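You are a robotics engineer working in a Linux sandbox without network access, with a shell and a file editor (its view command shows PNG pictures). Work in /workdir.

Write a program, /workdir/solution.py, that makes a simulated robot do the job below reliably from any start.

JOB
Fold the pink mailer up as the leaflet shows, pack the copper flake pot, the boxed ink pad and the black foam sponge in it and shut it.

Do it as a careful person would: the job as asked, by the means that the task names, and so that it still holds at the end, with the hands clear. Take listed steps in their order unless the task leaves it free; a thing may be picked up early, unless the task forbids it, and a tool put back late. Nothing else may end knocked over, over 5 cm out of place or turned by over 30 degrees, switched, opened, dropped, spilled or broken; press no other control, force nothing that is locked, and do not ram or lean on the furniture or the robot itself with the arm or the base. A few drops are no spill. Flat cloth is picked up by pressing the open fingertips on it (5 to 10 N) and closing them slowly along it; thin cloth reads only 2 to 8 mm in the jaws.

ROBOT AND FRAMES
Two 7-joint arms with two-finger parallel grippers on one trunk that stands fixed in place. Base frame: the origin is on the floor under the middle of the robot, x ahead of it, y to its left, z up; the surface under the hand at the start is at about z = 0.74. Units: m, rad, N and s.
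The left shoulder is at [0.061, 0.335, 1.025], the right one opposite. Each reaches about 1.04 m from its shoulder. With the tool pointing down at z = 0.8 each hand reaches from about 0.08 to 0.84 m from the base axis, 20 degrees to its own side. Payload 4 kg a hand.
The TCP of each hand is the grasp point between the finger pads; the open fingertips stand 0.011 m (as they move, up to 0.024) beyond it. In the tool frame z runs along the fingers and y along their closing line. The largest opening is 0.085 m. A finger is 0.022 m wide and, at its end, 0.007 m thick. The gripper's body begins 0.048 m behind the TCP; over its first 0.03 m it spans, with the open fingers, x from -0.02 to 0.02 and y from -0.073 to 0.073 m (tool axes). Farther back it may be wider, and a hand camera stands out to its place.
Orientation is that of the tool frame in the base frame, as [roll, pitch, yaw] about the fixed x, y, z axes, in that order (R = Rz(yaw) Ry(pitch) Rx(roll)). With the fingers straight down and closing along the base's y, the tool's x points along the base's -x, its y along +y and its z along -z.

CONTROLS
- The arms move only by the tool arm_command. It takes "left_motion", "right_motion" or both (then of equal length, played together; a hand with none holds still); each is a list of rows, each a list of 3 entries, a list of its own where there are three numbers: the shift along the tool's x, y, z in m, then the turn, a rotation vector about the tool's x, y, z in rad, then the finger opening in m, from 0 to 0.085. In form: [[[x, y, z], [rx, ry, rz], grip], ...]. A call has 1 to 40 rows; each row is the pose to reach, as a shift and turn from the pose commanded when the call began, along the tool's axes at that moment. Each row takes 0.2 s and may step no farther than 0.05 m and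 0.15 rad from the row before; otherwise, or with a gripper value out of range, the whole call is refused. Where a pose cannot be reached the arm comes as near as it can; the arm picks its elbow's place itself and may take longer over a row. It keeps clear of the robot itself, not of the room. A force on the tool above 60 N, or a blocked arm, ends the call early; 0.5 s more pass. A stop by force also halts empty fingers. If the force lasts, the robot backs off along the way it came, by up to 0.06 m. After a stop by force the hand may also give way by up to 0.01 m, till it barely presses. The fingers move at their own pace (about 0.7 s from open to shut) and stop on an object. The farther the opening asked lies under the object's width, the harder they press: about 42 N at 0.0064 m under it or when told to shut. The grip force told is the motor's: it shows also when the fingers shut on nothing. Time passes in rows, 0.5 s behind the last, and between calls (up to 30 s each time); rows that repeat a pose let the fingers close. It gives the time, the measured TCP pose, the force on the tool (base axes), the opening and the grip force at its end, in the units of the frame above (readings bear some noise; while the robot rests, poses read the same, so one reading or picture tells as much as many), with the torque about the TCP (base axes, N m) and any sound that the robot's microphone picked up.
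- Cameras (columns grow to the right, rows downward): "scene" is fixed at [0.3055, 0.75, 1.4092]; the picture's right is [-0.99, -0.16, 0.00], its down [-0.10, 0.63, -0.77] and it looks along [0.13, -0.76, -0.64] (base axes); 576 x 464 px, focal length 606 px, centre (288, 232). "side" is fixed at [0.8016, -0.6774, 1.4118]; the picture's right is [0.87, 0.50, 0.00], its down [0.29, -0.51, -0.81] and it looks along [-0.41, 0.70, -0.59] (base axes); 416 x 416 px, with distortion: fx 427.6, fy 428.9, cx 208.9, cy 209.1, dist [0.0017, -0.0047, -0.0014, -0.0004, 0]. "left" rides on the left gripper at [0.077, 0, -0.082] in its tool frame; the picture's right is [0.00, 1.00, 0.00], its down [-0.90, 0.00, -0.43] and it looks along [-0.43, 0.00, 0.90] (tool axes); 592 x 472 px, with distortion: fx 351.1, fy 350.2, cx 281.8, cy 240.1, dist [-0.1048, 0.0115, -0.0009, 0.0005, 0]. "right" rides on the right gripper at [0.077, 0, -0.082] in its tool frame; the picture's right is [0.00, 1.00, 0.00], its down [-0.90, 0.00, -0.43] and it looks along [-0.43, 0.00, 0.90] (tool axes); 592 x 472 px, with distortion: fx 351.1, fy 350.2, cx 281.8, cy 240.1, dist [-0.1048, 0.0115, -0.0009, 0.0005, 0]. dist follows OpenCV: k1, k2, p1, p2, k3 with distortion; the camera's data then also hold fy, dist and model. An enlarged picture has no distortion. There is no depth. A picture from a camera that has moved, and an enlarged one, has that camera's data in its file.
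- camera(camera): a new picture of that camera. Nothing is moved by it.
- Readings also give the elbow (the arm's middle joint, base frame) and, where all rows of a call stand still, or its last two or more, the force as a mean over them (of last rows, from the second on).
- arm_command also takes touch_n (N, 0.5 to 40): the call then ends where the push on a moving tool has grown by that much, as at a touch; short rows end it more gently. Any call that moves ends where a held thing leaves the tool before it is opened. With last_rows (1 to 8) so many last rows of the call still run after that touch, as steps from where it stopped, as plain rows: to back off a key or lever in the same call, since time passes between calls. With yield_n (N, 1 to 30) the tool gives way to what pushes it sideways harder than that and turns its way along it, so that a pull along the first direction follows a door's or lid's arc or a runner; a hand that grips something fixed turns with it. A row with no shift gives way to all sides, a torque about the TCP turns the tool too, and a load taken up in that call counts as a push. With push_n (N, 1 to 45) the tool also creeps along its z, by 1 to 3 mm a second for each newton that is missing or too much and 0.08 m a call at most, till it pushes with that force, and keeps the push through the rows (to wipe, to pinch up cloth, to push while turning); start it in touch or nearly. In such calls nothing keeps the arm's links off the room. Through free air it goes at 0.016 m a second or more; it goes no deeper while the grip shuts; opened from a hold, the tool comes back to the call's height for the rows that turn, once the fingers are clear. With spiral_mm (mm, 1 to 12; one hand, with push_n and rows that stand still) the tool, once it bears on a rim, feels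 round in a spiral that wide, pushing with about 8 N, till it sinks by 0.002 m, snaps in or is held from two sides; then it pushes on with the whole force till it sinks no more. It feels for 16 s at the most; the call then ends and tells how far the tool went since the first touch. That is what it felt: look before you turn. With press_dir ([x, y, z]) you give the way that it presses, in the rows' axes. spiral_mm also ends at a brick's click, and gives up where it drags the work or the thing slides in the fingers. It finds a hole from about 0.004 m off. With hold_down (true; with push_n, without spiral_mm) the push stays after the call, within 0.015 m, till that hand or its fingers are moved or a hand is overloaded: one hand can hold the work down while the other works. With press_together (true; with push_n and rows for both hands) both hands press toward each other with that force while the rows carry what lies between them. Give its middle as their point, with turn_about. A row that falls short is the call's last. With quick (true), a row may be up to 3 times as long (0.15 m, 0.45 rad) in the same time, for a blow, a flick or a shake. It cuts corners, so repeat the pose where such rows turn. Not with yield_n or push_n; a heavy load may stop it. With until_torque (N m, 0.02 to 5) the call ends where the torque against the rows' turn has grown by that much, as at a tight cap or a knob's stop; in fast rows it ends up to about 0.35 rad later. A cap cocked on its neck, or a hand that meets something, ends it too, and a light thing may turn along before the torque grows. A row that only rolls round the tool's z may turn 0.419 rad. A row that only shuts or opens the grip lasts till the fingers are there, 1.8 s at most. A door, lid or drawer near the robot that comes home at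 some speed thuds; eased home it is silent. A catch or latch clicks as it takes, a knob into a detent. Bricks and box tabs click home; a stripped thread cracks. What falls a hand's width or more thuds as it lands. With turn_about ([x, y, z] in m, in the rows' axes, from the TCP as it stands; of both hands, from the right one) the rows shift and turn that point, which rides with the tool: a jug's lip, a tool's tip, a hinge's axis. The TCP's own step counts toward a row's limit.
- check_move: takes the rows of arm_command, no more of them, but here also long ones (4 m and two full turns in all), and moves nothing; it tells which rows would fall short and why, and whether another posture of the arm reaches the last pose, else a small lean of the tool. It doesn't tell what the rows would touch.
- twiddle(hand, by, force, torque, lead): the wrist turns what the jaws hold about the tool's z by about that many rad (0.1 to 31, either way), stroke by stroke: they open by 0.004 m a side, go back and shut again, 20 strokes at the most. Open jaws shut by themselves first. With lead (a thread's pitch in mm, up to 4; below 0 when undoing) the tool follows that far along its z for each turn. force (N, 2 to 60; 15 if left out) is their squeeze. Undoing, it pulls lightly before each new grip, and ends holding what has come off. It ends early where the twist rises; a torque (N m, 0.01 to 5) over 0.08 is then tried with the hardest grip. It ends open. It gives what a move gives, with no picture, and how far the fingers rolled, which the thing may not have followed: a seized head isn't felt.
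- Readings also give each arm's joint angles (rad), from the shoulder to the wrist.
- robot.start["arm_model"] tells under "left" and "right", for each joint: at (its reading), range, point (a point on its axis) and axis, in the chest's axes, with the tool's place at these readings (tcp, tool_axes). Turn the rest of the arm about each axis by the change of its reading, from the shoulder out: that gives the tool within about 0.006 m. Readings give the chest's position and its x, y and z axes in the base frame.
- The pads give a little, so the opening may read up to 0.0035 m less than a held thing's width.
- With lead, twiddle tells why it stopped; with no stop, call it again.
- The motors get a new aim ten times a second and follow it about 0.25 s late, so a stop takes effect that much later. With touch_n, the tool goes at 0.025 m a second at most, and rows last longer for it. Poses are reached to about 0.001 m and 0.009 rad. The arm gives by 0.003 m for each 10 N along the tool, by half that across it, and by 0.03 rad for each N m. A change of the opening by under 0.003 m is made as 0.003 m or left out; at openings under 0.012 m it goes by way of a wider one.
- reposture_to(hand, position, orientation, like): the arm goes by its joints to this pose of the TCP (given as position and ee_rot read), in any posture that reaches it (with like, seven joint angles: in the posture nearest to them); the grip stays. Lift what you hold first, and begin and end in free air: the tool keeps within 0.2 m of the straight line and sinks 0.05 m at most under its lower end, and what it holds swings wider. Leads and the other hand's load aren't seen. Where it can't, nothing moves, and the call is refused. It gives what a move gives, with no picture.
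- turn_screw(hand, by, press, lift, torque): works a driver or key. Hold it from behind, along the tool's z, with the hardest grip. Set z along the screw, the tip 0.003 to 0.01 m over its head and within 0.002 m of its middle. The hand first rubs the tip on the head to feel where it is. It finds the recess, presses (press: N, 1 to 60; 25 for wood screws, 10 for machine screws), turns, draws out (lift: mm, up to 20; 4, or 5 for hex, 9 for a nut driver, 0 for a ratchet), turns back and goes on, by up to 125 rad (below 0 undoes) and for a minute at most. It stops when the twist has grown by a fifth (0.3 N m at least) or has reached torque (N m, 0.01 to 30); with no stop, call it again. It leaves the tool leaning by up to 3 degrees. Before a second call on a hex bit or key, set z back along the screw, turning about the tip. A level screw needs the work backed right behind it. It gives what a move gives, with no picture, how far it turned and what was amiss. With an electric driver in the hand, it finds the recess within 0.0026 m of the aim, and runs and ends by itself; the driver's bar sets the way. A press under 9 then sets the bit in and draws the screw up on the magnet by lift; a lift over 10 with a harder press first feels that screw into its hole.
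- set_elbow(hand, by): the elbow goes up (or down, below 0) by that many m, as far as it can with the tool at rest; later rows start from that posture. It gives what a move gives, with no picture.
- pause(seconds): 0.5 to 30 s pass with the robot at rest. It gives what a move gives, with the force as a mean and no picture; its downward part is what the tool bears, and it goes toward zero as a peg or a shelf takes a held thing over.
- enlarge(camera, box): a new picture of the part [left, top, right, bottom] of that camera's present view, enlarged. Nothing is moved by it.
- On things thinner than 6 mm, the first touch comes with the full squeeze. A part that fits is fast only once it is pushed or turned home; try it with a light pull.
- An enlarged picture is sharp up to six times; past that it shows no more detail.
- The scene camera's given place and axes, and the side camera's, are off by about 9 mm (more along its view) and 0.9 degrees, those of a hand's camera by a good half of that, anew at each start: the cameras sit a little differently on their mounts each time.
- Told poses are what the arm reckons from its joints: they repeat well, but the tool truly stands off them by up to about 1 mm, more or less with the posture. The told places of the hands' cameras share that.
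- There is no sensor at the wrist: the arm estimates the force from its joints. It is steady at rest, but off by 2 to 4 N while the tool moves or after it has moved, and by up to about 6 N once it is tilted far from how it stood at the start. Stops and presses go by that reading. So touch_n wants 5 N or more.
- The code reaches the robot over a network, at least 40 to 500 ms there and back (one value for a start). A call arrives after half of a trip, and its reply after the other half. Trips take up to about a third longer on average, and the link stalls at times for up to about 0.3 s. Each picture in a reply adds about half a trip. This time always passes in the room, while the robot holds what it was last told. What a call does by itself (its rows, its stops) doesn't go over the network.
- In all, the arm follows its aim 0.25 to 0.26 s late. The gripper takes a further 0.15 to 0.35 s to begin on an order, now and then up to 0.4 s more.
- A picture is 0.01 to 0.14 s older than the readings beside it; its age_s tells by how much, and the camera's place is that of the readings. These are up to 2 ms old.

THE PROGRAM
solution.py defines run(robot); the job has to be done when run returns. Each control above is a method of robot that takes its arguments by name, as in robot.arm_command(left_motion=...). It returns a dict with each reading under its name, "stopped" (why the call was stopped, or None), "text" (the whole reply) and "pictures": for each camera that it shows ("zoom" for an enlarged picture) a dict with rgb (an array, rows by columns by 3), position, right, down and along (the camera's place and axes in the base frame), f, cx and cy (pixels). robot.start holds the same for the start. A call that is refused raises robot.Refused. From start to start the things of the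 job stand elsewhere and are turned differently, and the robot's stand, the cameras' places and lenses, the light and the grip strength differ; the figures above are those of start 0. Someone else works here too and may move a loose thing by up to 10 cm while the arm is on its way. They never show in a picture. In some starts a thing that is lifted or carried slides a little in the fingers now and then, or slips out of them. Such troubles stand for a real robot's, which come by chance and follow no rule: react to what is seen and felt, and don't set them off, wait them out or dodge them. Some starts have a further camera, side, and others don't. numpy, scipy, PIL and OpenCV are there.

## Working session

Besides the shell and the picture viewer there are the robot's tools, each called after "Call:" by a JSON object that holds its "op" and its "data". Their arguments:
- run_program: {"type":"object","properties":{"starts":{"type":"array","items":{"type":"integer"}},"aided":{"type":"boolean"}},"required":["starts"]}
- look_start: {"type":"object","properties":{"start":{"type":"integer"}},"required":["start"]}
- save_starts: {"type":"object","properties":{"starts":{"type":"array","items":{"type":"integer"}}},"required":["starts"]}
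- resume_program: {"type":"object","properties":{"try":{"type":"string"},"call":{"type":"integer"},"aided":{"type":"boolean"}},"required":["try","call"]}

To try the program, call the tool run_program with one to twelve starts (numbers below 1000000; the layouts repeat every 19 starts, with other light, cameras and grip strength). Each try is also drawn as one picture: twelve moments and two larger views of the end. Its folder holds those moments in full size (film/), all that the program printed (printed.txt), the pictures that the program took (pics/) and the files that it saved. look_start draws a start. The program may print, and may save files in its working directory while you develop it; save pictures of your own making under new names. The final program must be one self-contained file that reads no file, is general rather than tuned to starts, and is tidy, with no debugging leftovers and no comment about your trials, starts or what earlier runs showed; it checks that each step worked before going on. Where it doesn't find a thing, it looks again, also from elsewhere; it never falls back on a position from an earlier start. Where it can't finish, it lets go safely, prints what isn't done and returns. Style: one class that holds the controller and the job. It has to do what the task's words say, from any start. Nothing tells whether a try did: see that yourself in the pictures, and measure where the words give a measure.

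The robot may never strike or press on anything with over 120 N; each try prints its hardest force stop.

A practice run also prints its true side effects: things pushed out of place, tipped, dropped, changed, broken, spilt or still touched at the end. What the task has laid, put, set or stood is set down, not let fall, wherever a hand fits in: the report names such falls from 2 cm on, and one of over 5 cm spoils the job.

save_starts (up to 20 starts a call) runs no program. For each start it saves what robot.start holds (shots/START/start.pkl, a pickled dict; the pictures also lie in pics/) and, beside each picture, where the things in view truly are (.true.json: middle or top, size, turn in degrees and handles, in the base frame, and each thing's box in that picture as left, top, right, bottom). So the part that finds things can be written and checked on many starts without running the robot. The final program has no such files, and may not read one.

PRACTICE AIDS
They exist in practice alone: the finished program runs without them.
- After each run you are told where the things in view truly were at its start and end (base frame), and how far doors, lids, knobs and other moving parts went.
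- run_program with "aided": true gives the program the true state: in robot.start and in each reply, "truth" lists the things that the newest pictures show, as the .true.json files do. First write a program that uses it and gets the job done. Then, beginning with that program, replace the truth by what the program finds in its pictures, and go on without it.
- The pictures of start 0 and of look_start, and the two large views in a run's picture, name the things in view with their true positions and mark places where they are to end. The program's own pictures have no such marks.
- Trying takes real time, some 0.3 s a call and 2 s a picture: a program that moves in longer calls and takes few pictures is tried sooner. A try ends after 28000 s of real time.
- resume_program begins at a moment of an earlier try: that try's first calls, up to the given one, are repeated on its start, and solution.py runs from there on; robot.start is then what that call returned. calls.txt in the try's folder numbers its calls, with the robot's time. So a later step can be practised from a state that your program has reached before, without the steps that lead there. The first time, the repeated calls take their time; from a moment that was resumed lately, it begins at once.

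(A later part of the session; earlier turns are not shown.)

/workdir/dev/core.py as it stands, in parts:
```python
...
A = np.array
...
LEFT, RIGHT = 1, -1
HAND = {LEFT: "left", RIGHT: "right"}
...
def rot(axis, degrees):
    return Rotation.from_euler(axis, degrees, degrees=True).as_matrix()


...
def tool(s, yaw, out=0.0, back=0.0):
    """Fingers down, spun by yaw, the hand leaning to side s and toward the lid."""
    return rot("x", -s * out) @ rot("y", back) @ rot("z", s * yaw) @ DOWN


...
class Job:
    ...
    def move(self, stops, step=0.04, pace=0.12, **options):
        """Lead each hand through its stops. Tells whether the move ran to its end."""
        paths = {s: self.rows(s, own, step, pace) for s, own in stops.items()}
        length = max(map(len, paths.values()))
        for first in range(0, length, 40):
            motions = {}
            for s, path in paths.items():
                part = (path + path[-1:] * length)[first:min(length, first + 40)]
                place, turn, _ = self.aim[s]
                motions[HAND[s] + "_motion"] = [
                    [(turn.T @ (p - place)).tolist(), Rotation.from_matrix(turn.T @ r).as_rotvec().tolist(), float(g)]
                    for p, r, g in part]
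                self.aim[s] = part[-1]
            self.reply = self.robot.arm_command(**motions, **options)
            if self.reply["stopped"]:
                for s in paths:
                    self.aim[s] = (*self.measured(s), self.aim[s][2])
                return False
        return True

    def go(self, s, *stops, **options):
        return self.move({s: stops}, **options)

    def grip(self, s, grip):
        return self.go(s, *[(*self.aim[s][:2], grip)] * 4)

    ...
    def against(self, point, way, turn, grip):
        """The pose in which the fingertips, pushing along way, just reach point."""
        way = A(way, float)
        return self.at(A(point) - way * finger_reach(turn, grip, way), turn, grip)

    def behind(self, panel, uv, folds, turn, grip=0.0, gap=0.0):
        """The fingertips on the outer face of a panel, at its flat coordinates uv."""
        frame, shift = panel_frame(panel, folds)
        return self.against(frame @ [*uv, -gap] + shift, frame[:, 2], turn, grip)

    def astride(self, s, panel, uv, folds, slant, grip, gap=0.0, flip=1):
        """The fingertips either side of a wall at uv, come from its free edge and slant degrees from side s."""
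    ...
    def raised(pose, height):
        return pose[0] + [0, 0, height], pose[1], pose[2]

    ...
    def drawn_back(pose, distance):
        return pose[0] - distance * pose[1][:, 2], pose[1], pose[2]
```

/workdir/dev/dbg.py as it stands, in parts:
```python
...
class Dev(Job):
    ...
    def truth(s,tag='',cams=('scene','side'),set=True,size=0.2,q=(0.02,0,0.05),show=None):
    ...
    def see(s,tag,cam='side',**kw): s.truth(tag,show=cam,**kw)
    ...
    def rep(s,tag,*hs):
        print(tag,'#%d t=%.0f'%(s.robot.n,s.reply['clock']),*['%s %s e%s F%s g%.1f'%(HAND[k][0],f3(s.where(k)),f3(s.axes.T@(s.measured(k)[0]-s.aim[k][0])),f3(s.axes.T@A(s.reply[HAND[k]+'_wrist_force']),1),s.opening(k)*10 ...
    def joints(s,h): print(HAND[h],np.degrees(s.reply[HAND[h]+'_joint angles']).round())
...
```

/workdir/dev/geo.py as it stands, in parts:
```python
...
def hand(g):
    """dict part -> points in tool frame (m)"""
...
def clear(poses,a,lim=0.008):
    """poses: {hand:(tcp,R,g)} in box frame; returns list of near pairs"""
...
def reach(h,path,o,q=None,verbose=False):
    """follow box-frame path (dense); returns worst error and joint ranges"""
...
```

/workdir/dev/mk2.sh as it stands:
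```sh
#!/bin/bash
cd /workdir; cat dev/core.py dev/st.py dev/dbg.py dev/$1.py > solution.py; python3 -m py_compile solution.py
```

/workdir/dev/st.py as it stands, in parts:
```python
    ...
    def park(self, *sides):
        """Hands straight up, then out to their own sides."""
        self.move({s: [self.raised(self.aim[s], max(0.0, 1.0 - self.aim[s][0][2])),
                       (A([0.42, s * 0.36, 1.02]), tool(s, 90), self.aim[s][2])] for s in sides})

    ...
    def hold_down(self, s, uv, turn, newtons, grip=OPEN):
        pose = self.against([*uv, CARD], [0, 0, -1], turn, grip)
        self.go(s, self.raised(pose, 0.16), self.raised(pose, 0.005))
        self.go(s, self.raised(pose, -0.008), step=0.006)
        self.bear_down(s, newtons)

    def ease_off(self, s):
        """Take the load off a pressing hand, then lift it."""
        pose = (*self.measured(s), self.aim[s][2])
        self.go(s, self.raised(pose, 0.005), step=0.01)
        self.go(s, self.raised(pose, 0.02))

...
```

```bash
cd /workdir && tail -12 runs/025*/calls.txt; cat >> dev/st.py <<'E'

    def rolled(self, pose, s, degrees):
        """A pose carried round the blank's edge on side s, which lifts the other side."""
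        turn = self.axes @ rot("x", -s * degrees) @ self.axes.T
        pivot = self.origin + self.axes @ [0, s * 0.227, 0]
        return pivot + turn @ (pose[0] - pivot), turn @ pose[1], pose[2]

    def let_go(self, s, grip=0.04, distance=0.06):
        self.grip(s, grip)
        self.go(s, self.drawn_back(self.aim[s], distance))

    def raise_back(self, s):
        """Side s lifts the lid from below; the other hand holds the front wall at first."""
        level = self.aim[-s]
        self.go(-s, self.rolled(level, -s, 7))
        turn = tool(s, 0, out=50)
        floor = [self.against([0.186, s * v, z], [0, 0, -1], turn, 0.0) for v, z in ((0.16, 0.15), (0.16, 0.001), (0.115, 0.001))]
        self.go(s, *floor[:2]); self.see('rolled',set=False)
        self.go(s, floor[2], step=0.015)
        self.go(-s, level); self.see('level',set=False)
        self.let_go(-s); self.truth('free',set=False)
        self.hold_down(-s, (-0.012, -s * 0.02), tool(-s, 0, back=-15), 20); self.rep('hold'); self.see('held',set=False)
        arc = [self.behind("lid", (0.186, s * 0.112), {"back": a}, turn, gap=0.012 * np.cos(np.radians(a))) for a in np.linspace(15, 95, 9)]
        self.go(s, *arc[:4], step=0.025); self.see('45',set=False)
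        self.go(s, *arc[4:], step=0.025); self.rep('top'); self.see('95',set=False)
        self.go(s, *arc[-2:1:-1])
        self.go(s, self.behind("lid", (0.186, s * 0.17), {"back": 35}, turn))
        self.ease_off(-s)

    def crease_back(self, s, rest):
        def pose(fold, grip, gap=0.0):
            return self.astride(s, "back", (0.097, s * 0.082), {"back": fold}, 55, grip, gap)
        self.go(s, self.raised(pose(rest, 0.04, 0.08), 0.1), pose(rest, 0.04, 0.08), pose(rest, 0.04)); self.see('astride',set=False)
        self.grip(s, 0.0); self.rep('pinch',s)
        self.go(s, *[pose(a, 0.0) for a in np.linspace(rest, 138, 8)]); self.rep('top',s); self.joints(s); self.see('138',set=False)
        self.go(s, *[pose(a, 0.0) for a in np.linspace(138, 78, 6)])
        self.let_go(s, distance=0.08)
E
cat > dev/x1.py <<'E'
def exp(b):
    b.aim[LEFT]=(*b.aim[LEFT][:2],0.0)
    b.truth('start'); s=RIGHT
    b.raise_back(s); b.park(LEFT,RIGHT); b.see('parked')
    b.crease_back(s,b.folds['back']); b.park(s); b.see('end')
E
dev/mk2.sh x1
```

```text
27 52.2 s arm_command
28 53.3 s arm_command
29 58.9 s arm_command
30 59.2 s camera
31 59.9 s camera
32 63.9 s arm_command
33 65.6 s arm_command
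34 66.0 s camera
35 66.6 s enlarge
36 69.8 s arm_command
37 70.2 s camera
38 70.7 s enlarge
```

Call:
{"op": "resume_program", "data": {"try": "025_start8", "call": 33, "aided": true}}

```text
start 8: the program ran to its end; ended at 142 s after 45 calls; force stops 0; side effects: none; picture: runs/026_start8/film.png
truly, at the start (base frame, m): pink mailer middle [0.376, 0.015, 0.741], turned -89.0 degrees; copper flake pot middle [0.301, 0.36, 0.756], turned 168.0 degrees; pink mailer inside top [0.38, 0.015, 0.743], turned -89.0 degrees; boxed ink pad middle [0.312, -0.302, 0.751], turned -135.0 degrees; black foam sponge middle [0.442, -0.252, 0.749]; pink mailer right inner wall middle [0.381, -0.179, 0.741], turned to 0.0 degrees (shut 90.0, open 0.0); pink mailer right back ear middle [0.466, -0.098, 0.741], turned to 0.0 degrees (shut 90.0, open 0.0); pink mailer right wall top middle [0.38, -0.145, 0.741], turned to 0.0 degrees (shut 90.0, open 0.0); pink mailer right lid wing middle [0.554, -0.086, 0.741], turned to 0.0 degrees (shut 90.0, open 0.0); pink mailer right outer wall middle [0.379, -0.11, 0.741], turned to -0.0 degrees (shut 90.0, open 0.0); pink mailer left back ear middle [0.46, 0.132, 0.741], turned to 0.0 degrees (shut 90.0, open 0.0); pink mailer left wall top middle [0.372, 0.175, 0.741], turned to 0.0 degrees (shut 90.0, open 0.0); pink mailer left outer wall middle [0.373, 0.14, 0.741], turned to -0.0 degrees (shut 90.0, open 0.0); pink mailer left inner wall middle [0.371, 0.209, 0.741], turned to 0.0 degrees (shut 90.0, open 0.0); pink mailer right front ear middle [0.292, -0.102, 0.741], turned to -0.0 degrees (shut 90.0, open 0.0); pink mailer left lid wing middle [0.548, 0.125, 0.741], turned to 0.0 degrees (shut 90.0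, open 0.0)
truly, at the end (base frame, m): pink mailer middle [0.384, 0.028, 0.742], turned -84.0 degrees; copper flake pot middle [0.301, 0.36, 0.756], turned 168.0 degrees; pink mailer inside top [0.388, 0.028, 0.743], turned -84.0 degrees; boxed ink pad middle [0.312, -0.302, 0.751], turned -135.0 degrees; black foam sponge middle [0.442, -0.252, 0.749]; pink mailer left inner wall middle [0.365, 0.221, 0.743], turned to 0.3 degrees (shut 90.0, open 0.0); pink mailer left wall top middle [0.368, 0.187, 0.742], turned to 0.5 degrees (shut 90.0, open 0.0); pink mailer left back ear middle [0.459, 0.151, 0.742], turned to 0.2 degrees (shut 90.0, open 0.0); pink mailer left outer wall middle [0.372, 0.152, 0.742], turned to 0.3 degrees (shut 90.0, open 0.0); pink mailer left front ear middle [0.308, 0.135, 0.77], turned to -0.9 degrees (shut 90.0, open 0.0); pink mailer left lid wing middle [0.548, 0.15, 0.742], turned to 1.2 degrees (shut 90.0, open 0.0); pink mailer back wall middle [0.472, 0.037, 0.742], turned to -0.0 degrees (shut 90.0, open 0.0); pink mailer front wall middle [0.32, 0.021, 0.772], turned to 74.8 degrees (shut 90.0, open 0.0); pink mailer lid middle [0.558, 0.045, 0.742], turned to 0.0 degrees (shut 90.0, open 0.0)
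truly, parts that move: pink mailer right inner wall turns from 90 (shut) to 0 (open) degrees: 0 at the start, -0.1 to 0 on the way, -0.1 at the end; pink mailer right back ear turns from 90 (shut) to 0 (open) degrees: 0 at the start, 0 to 0.1 on the way, 0.1 at the end; pink mailer right wall top turns from 90 (shut) to 0 (open) degrees: 0 at the start, -0.1 to 0 on the way, -0.1 at the end; pink mailer right lid wing turns from 90 (shut) to 0 (open) degrees: 0 at the start, 0 to 3.3 on the way, 1.1 at the end; pink mailer right outer wall turns from 90 (shut) to 0 (open) degrees: -0 at the start, -0 to 0.3 on the way, 0.3 at the end; pink mailer left back ear turns from 90 (shut) to 0 (open) degrees: 0 at the start, 0 to 0.3 on the way, 0.2 at the end; pink mailer left wall top turns from 90 (shut) to 0 (open) degrees: 0 at the start, 0 to 0.5 on the way, 0.5 at the end; pink mailer left outer wall turns from 90 (shut) to 0 (open) degrees: -0 at the start, -0 to 1.7 on the way, 0.3 at the end
  #2 start F=78 Lfe=-1 Rfe=-1 ([0.387, 0.013, 0.742], 2.0, 0)
  #7 rolled F=75 Lfe=-1 Lo=2 Rfe=-1 ([0.387, 0.014, 0.766], 2.0, 7)
  #11 level F=86 Lfe=-1 Lo=1 Rfe=-1 Rw=3 ([0.387, 0.014, 0.749], 3.0, 8)
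  #15 free F=75 Lfe=-1 Rfe=-1 Rw=1 ([0.384, 0.028, 0.742], 6.0, 0)
hold #17 t=90 l [-12.5 19.9 5.0] e[-0.5 -0.2 7.1] F[-0.3 3.1 17.3] g85.7 r [186.6 -115.0 6.0] e[0.6 -0.0 0.6] F[0.3 -0.6 0.4] g0.0
  #19 held F=75 Lfe=-1 Rfe=-1 Rw=1 ([0.384, 0.028, 0.741], 6.0, 0)
  #22 45 F=75 Lfe=-1 Rfe=-1 Rw=1 ([0.384, 0.028, 0.741], 6.0, 0)
top #23 t=97 l [-12.4 19.8 5.0] e[-0.4 -0.3 7.1] F[0.1 2.9 17.7] g85.7 r [57.7 -112.4 131.4] e[0.7 -0.4 -0.1] F[0.5 0.3 1.7] g0.0
  #25 95 F=75 Lfe=-1 Rfe=-1 ([0.385, 0.028, 0.741], 6.0, 0)
  #32 parked Lfe=-1 Lw=1 Rfe=-1 ([0.384, 0.028, 0.742], 6.0, 0)
   >> 33 right hand out of reach, approached as far as the arm can: row 22 (row 22: joint 6 at its end (1 is at the shoulder); short by 0.033 m and 0.017 rad)
  #35 astride F=75 Rfe=-1 Rw=1 ([0.384, 0.028, 0.742], 6.0, 0)
pinch #36 t=121 r [141.9 -145.9 101.6] e[45.7 -65.3 100.2] F[1.2 -1.0 0.4] g0.0
top #37 t=128 r [72.6 -146.6 129.0] e[45.9 -64.4 100.4] F[-0.0 0.9 -0.1] g0.0
right [-50.  67. -55. 133.  70. -20.  74.]
  #39 138 F=75 Rfe=-1 Rw=1 ([0.384, 0.028, 0.742], 6.0, 0)
  #45 end F=75 Lfe=-1 Lw=1 ([0.384, 0.028, 0.742], 6.0, 0)
```

View /workdir/runs/026_start8/sheet0.jpg

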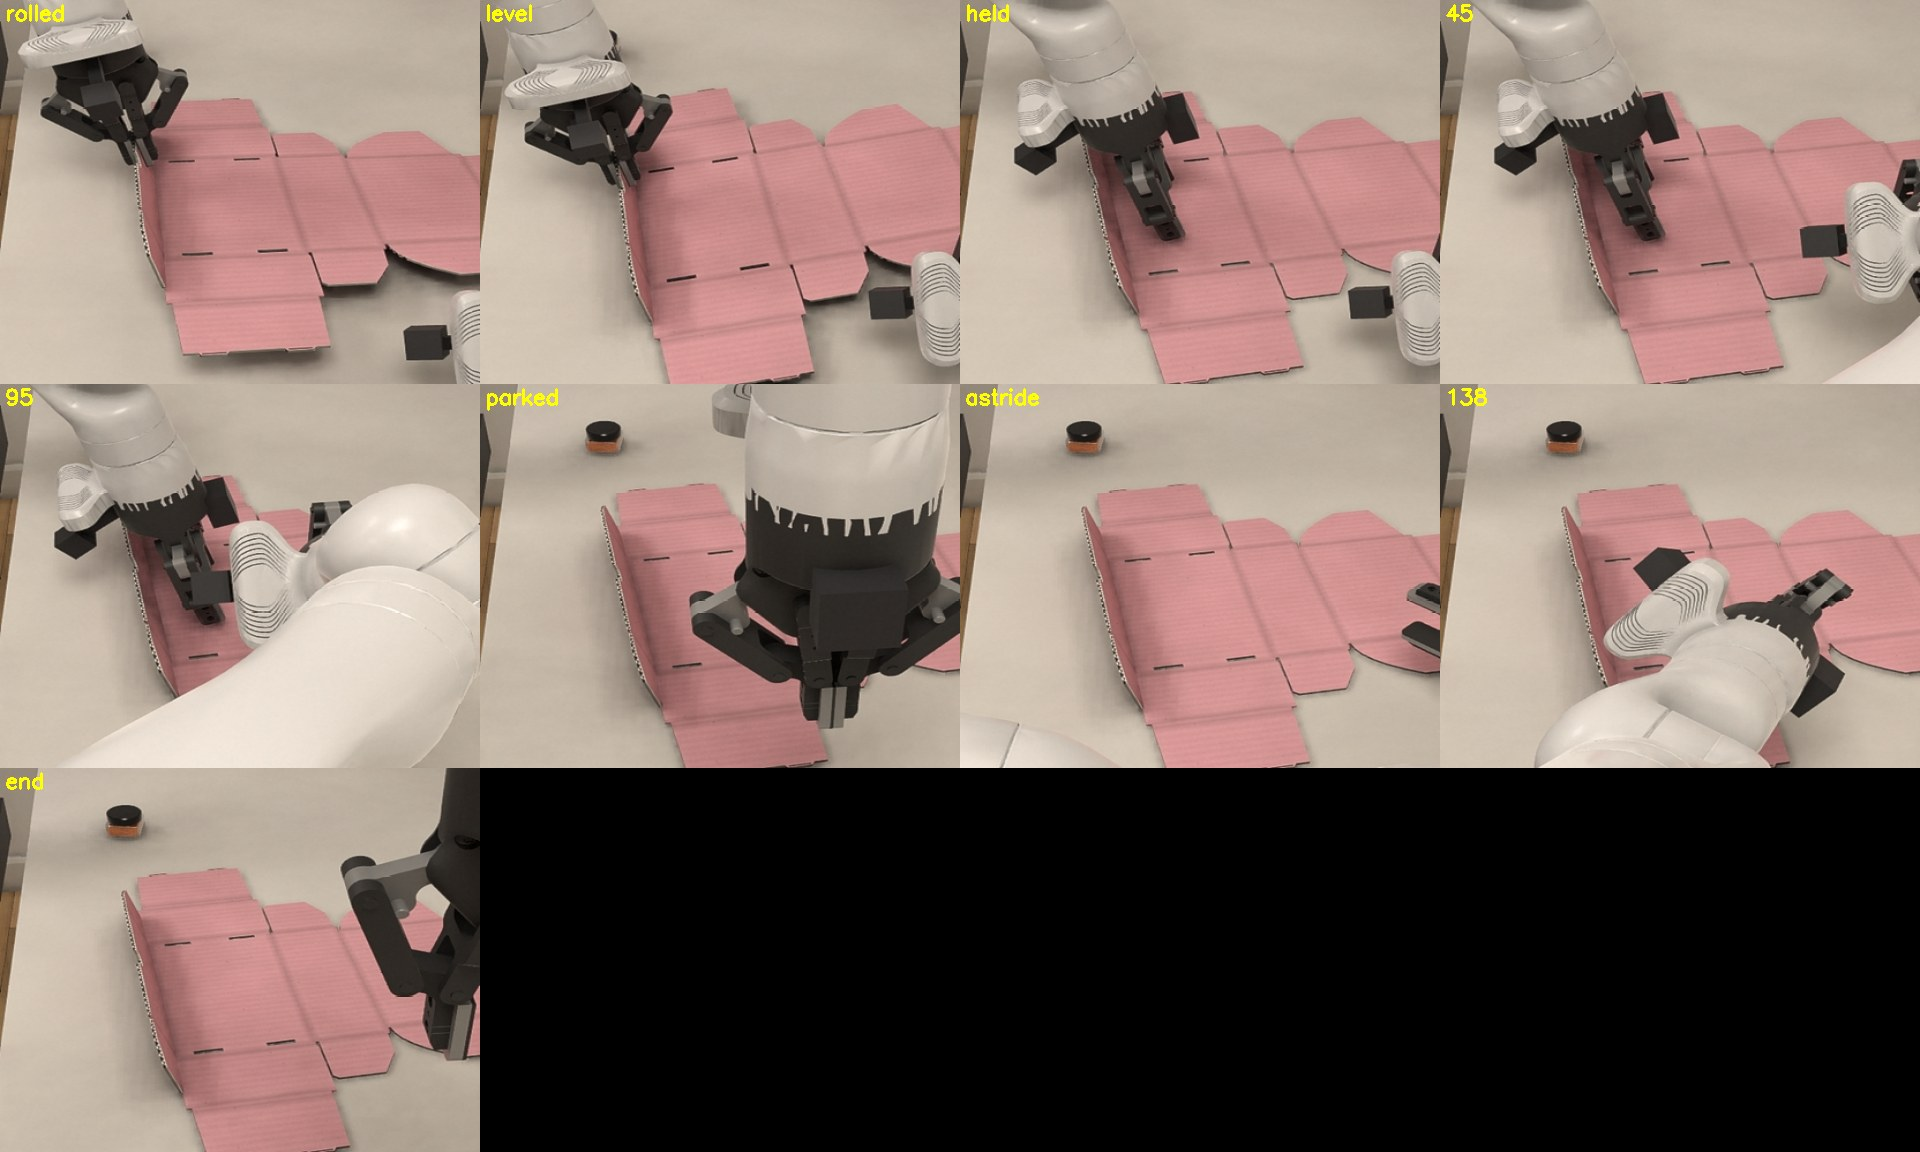

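```bash
cd /workdir
python3 - <<'E'
s=open('/workdir/dev/st.py').read()
i=s.index('    def rolled')
s=s[:i]+'''    def rolled(self, pose, s, degrees):
        """A pose carried round the blank's edge on side s, which lifts the other side."""
        turn = self.axes @ rot("x", -s * degrees) @ self.axes.T
        pivot = self.origin + self.axes @ [0, s * 0.145, 0]
        return pivot + turn @ (pose[0] - pivot), turn @ pose[1], pose[2]

    def let_go(self, s, grip=0.04, distance=0.06):
        self.grip(s, grip)
        self.go(s, self.drawn_back(self.aim[s], distance))

    def raise_back(self, s):
        """Side s folds the back wall up; the other hand holds the front wall at first."""
        def pose(fold, grip, gap=0.0, roll=0.0):
            return self.rolled(self.astride(s, "back", (0.1, s * 0.082), {"back": fold}, 62, grip, gap), -s, roll)
        level = self.aim[-s]
        ready = pose(0, 0.05, 0.08, 17)
        self.move({-s: [self.rolled(level, -s, 17)], s: [self.raised(ready, 0.1)]})
        self.go(s, ready, pose(0, 0.05, 0, 17)); self.see('astride',set=False); self.joints(s)
        self.grip(s, 0.0); self.rep('pinch')
        for fold, roll in ((15, 17), (30, 11), (45, 5), (60, 0)):
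            self.move({s: [pose(fold, 0.0, 0, roll)], -s: [self.rolled(level, -s, roll)]}, pace=0.07)
        self.rep('60'); self.see('60',set=False)
        self.let_go(-s); self.park(-s)
        self.go(s, *[pose(a, 0.0) for a in np.linspace(70, 138, 8)]); self.rep('top',s); self.joints(s); self.see('138',set=False)
        self.go(s, *[pose(a, 0.0) for a in np.linspace(130, 78, 6)])
        self.let_go(s, distance=0.08)
'''
open('/workdir/dev/st.py','w').write(s)
s=open('/workdir/dev/core.py').read()
s=s.replace('''            if self.reply["stopped"]:
                for s in paths:''','''            if self.reply["stopped"] or "out of reach" in self.reply["text"]:
                for s in HAND if self.reply["stopped"] else paths:''')
open('/workdir/dev/core.py','w').write(s)
E
cat > dev/x1.py <<'E'
def exp(b):
    b.aim[LEFT]=(*b.aim[LEFT][:2],0.0)
    b.truth('start'); s=RIGHT
    b.raise_back(s); b.park(s); b.see('end')
E
dev/mk2.sh x1; cat > tmp/r2.py <<'E'
import sys; sys.path[:0]=['/workdir','/workdir/dev']; import solution as S; from geo import *
np.set_printoptions(suppress=True,linewidth=160)
class J(S.Job):
    def __init__(s): s.origin=np.zeros(3); s.axes=np.eye(3)
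j=J(); s=-1
def pose(fold, grip, gap=0.0, roll=0.0): return j.rolled(j.astride(s, "back", (0.1, s * 0.082), {"back": fold}, 62, grip, gap), -s, roll)
print(clear({'right':pose(138,0.003)},{'B':138,'F':78},0.015)); print(clear({'right':pose(60,0.003)},{'B':60,'F':78},0.015))
print('low',min((v@pose(0,.05,0,17)[1].T+pose(0,.05,0,17)[0])[:,2].min() for v in hand(0.05).values()))
for x,hd in((0.36,0),(0.42,0),(0.48,0),(0.48,-12),(0.52,-15)):
    j.origin=A([x,0,0.74]); j.axes=rz(hd)
    r=pose(0,0.05,0.08,17)
    P=[(A([.42,-.36,1.02]),rz(-90)@D,0),j.raised(r,0.1),r,pose(0,0,0,17),pose(30,0,0,11),pose(60,0),pose(100,0),pose(138,0)]
    e,Q=reach('right',P,np.zeros(3),q=[0,.25,0,1.6,0,1.3,1.5]); print(x,hd,'%.3f'%e,np.degrees(Q[2]).round(),np.degrees(Q[-1]).round())
E
python3 tmp/r2.py
```

```text
Traceback (most recent call last):
  File "/workdir/tmp/r2.py", line 3, in <module>
    class J(S.Job):
            ^^^^^
AttributeError: 'str' object has no attribute 'Job'
```

Call:
{"op": "resume_program", "data": {"try": "025_start8", "call": 33, "aided": true}}

```text
start 8: the program ran to its end; ended at 113 s after 26 calls; force stops 0; side effects: none; picture: runs/027_start8/film.png
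truly, at the start (base frame, m): pink mailer middle [0.376, 0.015, 0.741], turned -89.0 degrees; copper flake pot middle [0.301, 0.36, 0.756], turned 168.0 degrees; pink mailer inside top [0.38, 0.015, 0.743], turned -89.0 degrees; boxed ink pad middle [0.312, -0.302, 0.751], turned -135.0 degrees; black foam sponge middle [0.442, -0.252, 0.749]; pink mailer right inner wall middle [0.381, -0.179, 0.741], turned to 0.0 degrees (shut 90.0, open 0.0); pink mailer right back ear middle [0.466, -0.098, 0.741], turned to 0.0 degrees (shut 90.0, open 0.0); pink mailer right wall top middle [0.38, -0.145, 0.741], turned to 0.0 degrees (shut 90.0, open 0.0); pink mailer right lid wing middle [0.554, -0.086, 0.741], turned to 0.0 degrees (shut 90.0, open 0.0); pink mailer right outer wall middle [0.379, -0.11, 0.741], turned to -0.0 degrees (shut 90.0, open 0.0); pink mailer left back ear middle [0.46, 0.132, 0.741], turned to 0.0 degrees (shut 90.0, open 0.0); pink mailer left wall top middle [0.372, 0.175, 0.741], turned to 0.0 degrees (shut 90.0, open 0.0); pink mailer left outer wall middle [0.373, 0.14, 0.741], turned to -0.0 degrees (shut 90.0, open 0.0); pink mailer left inner wall middle [0.371, 0.209, 0.741], turned to 0.0 degrees (shut 90.0, open 0.0); pink mailer right front ear middle [0.292, -0.102, 0.741], turned to -0.0 degrees (shut 90.0, open 0.0); pink mailer left lid wing middle [0.548, 0.125, 0.741], turned to 0.0 degrees (shut 90.0, open 0.0)
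truly, at the end (base frame, m): pink mailer middle [0.386, 0.011, 0.742], turned -88.0 degrees; copper flake pot middle [0.301, 0.36, 0.756], turned 168.0 degrees; pink mailer inside top [0.39, 0.011, 0.743], turned -88.0 degrees; boxed ink pad middle [0.312, -0.302, 0.751], turned -135.0 degrees; black foam sponge middle [0.442, -0.252, 0.749]; pink mailer left lid wing middle [0.48, 0.119, 0.852], turned to 0.6 degrees (shut 90.0, open 0.0); pink mailer left inner wall middle [0.38, 0.205, 0.743], turned to 1.1 degrees (shut 90.0, open 0.0); pink mailer right lid wing middle [0.487, -0.091, 0.852], turned to 0.0 degrees (shut 90.0, open 0.0); pink mailer right inner wall middle [0.392, -0.183, 0.743], turned to 0.0 degrees (shut 90.0, open 0.0); pink mailer left wall top middle [0.381, 0.171, 0.742], turned to 1.0 degrees (shut 90.0, open 0.0); pink mailer left back ear middle [0.45, 0.128, 0.77], turned to -1.2 degrees (shut 90.0, open 0.0); pink mailer right wall top middle [0.391, -0.149, 0.742], turned to 0.2 degrees (shut 90.0, open 0.0); pink mailer left front ear middle [0.317, 0.124, 0.77], turned to -1.0 degrees (shut 90.0, open 0.0); pink mailer left outer wall middle [0.382, 0.136, 0.742], turned to -0.0 degrees (shut 90.0, open 0.0); pink mailer right back ear middle [0.457, -0.102, 0.77], turned to 0.1 degrees (shut 90.0, open 0.0); pink mailer tuck flap middle [0.512, 0.015, 0.93], turned to 0.0 degrees (shut 90.0, open 0.0)
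truly, parts that move: pink mailer right inner wall turns from 90 (shut) to 0 (open) degrees: 0 at the start, 0 to 0 on the way, 0 at the end; pink mailer right back ear turns from 90 (shut) to 0 (open) degrees: 0 at the start, -0.5 to 1.1 on the way, 0.1 at the end; pink mailer right wall top turns from 90 (shut) to 0 (open) degrees: 0 at the start, 0 to 0.2 on the way, 0.2 at the end; pink mailer right lid wing turns from 90 (shut) to 0 (open) degrees: 0 at the start, 0 to 0 on the way, 0 at the end; pink mailer right outer wall turns from 90 (shut) to 0 (open) degrees: -0 at the start, -0 to 0.8 on the way, 0.7 at the end; pink mailer left back ear turns from 90 (shut) to 0 (open) degrees: 0 at the start, -2.7 to 1.2 on the way, -1.2 at the end; pink mailer left wall top turns from 90 (shut) to 0 (open) degrees: 0 at the start, 0 to 9 on the way, 1 at the end; pink mailer left outer wall turns from 90 (shut) to 0 (open) degrees: -0 at the start, -0 to 2.5 on the way, -0 at the end
  #2 start F=78 Lfe=-1 Rfe=-1 ([0.387, 0.013, 0.742], 2.0, 0)
  #7 astride F=78 Lfe=-1 Lo=2 Lt=9 ([0.386, 0.02, 0.783], 2.0, 16)
right [ -2.  74.  -4.  69. -54.  94.  49.]
pinch #8 t=78 l [-63.4 54.0 59.6] e[-1.0 0.5 0.1] F[-0.7 -1.4 3.8] g2.9 r [99.1 -68.8 67.1] e[0.6 0.0 0.1] F[2.0 -0.2 0.4] g3.1
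60 #12 t=86 l [-62.6 39.8 30.9] e[-0.2 -0.1 0.7] F[2.5 -2.1 1.6] g3.1 r [78.2 -80.9 40.1] e[0.1 1.2 1.1] F[-1.4 1.6 2.8] g3.1
  #14 60 B=59 F=78 Lfe=-1 Lo=1 Lt=1 Ro=1 ([0.387, 0.012, 0.742], 2.0, 0)
top #18 t=99 r [26.3 -82.2 33.0] e[2.0 -0.1 2.5] F[1.8 -0.4 4.5] g3.1
right [-56. 105. -60. 135.  -3. -17. 172.]
  #20 138 B=137 F=74 Lbe=-3 Rfe=-1 ([0.388, 0.011, 0.742], 2.0, 1)
  #26 end Lbe=-1 Lfe=-1 Li=1 Lt=1 ([0.386, 0.011, 0.742], 2.0, 0)
```

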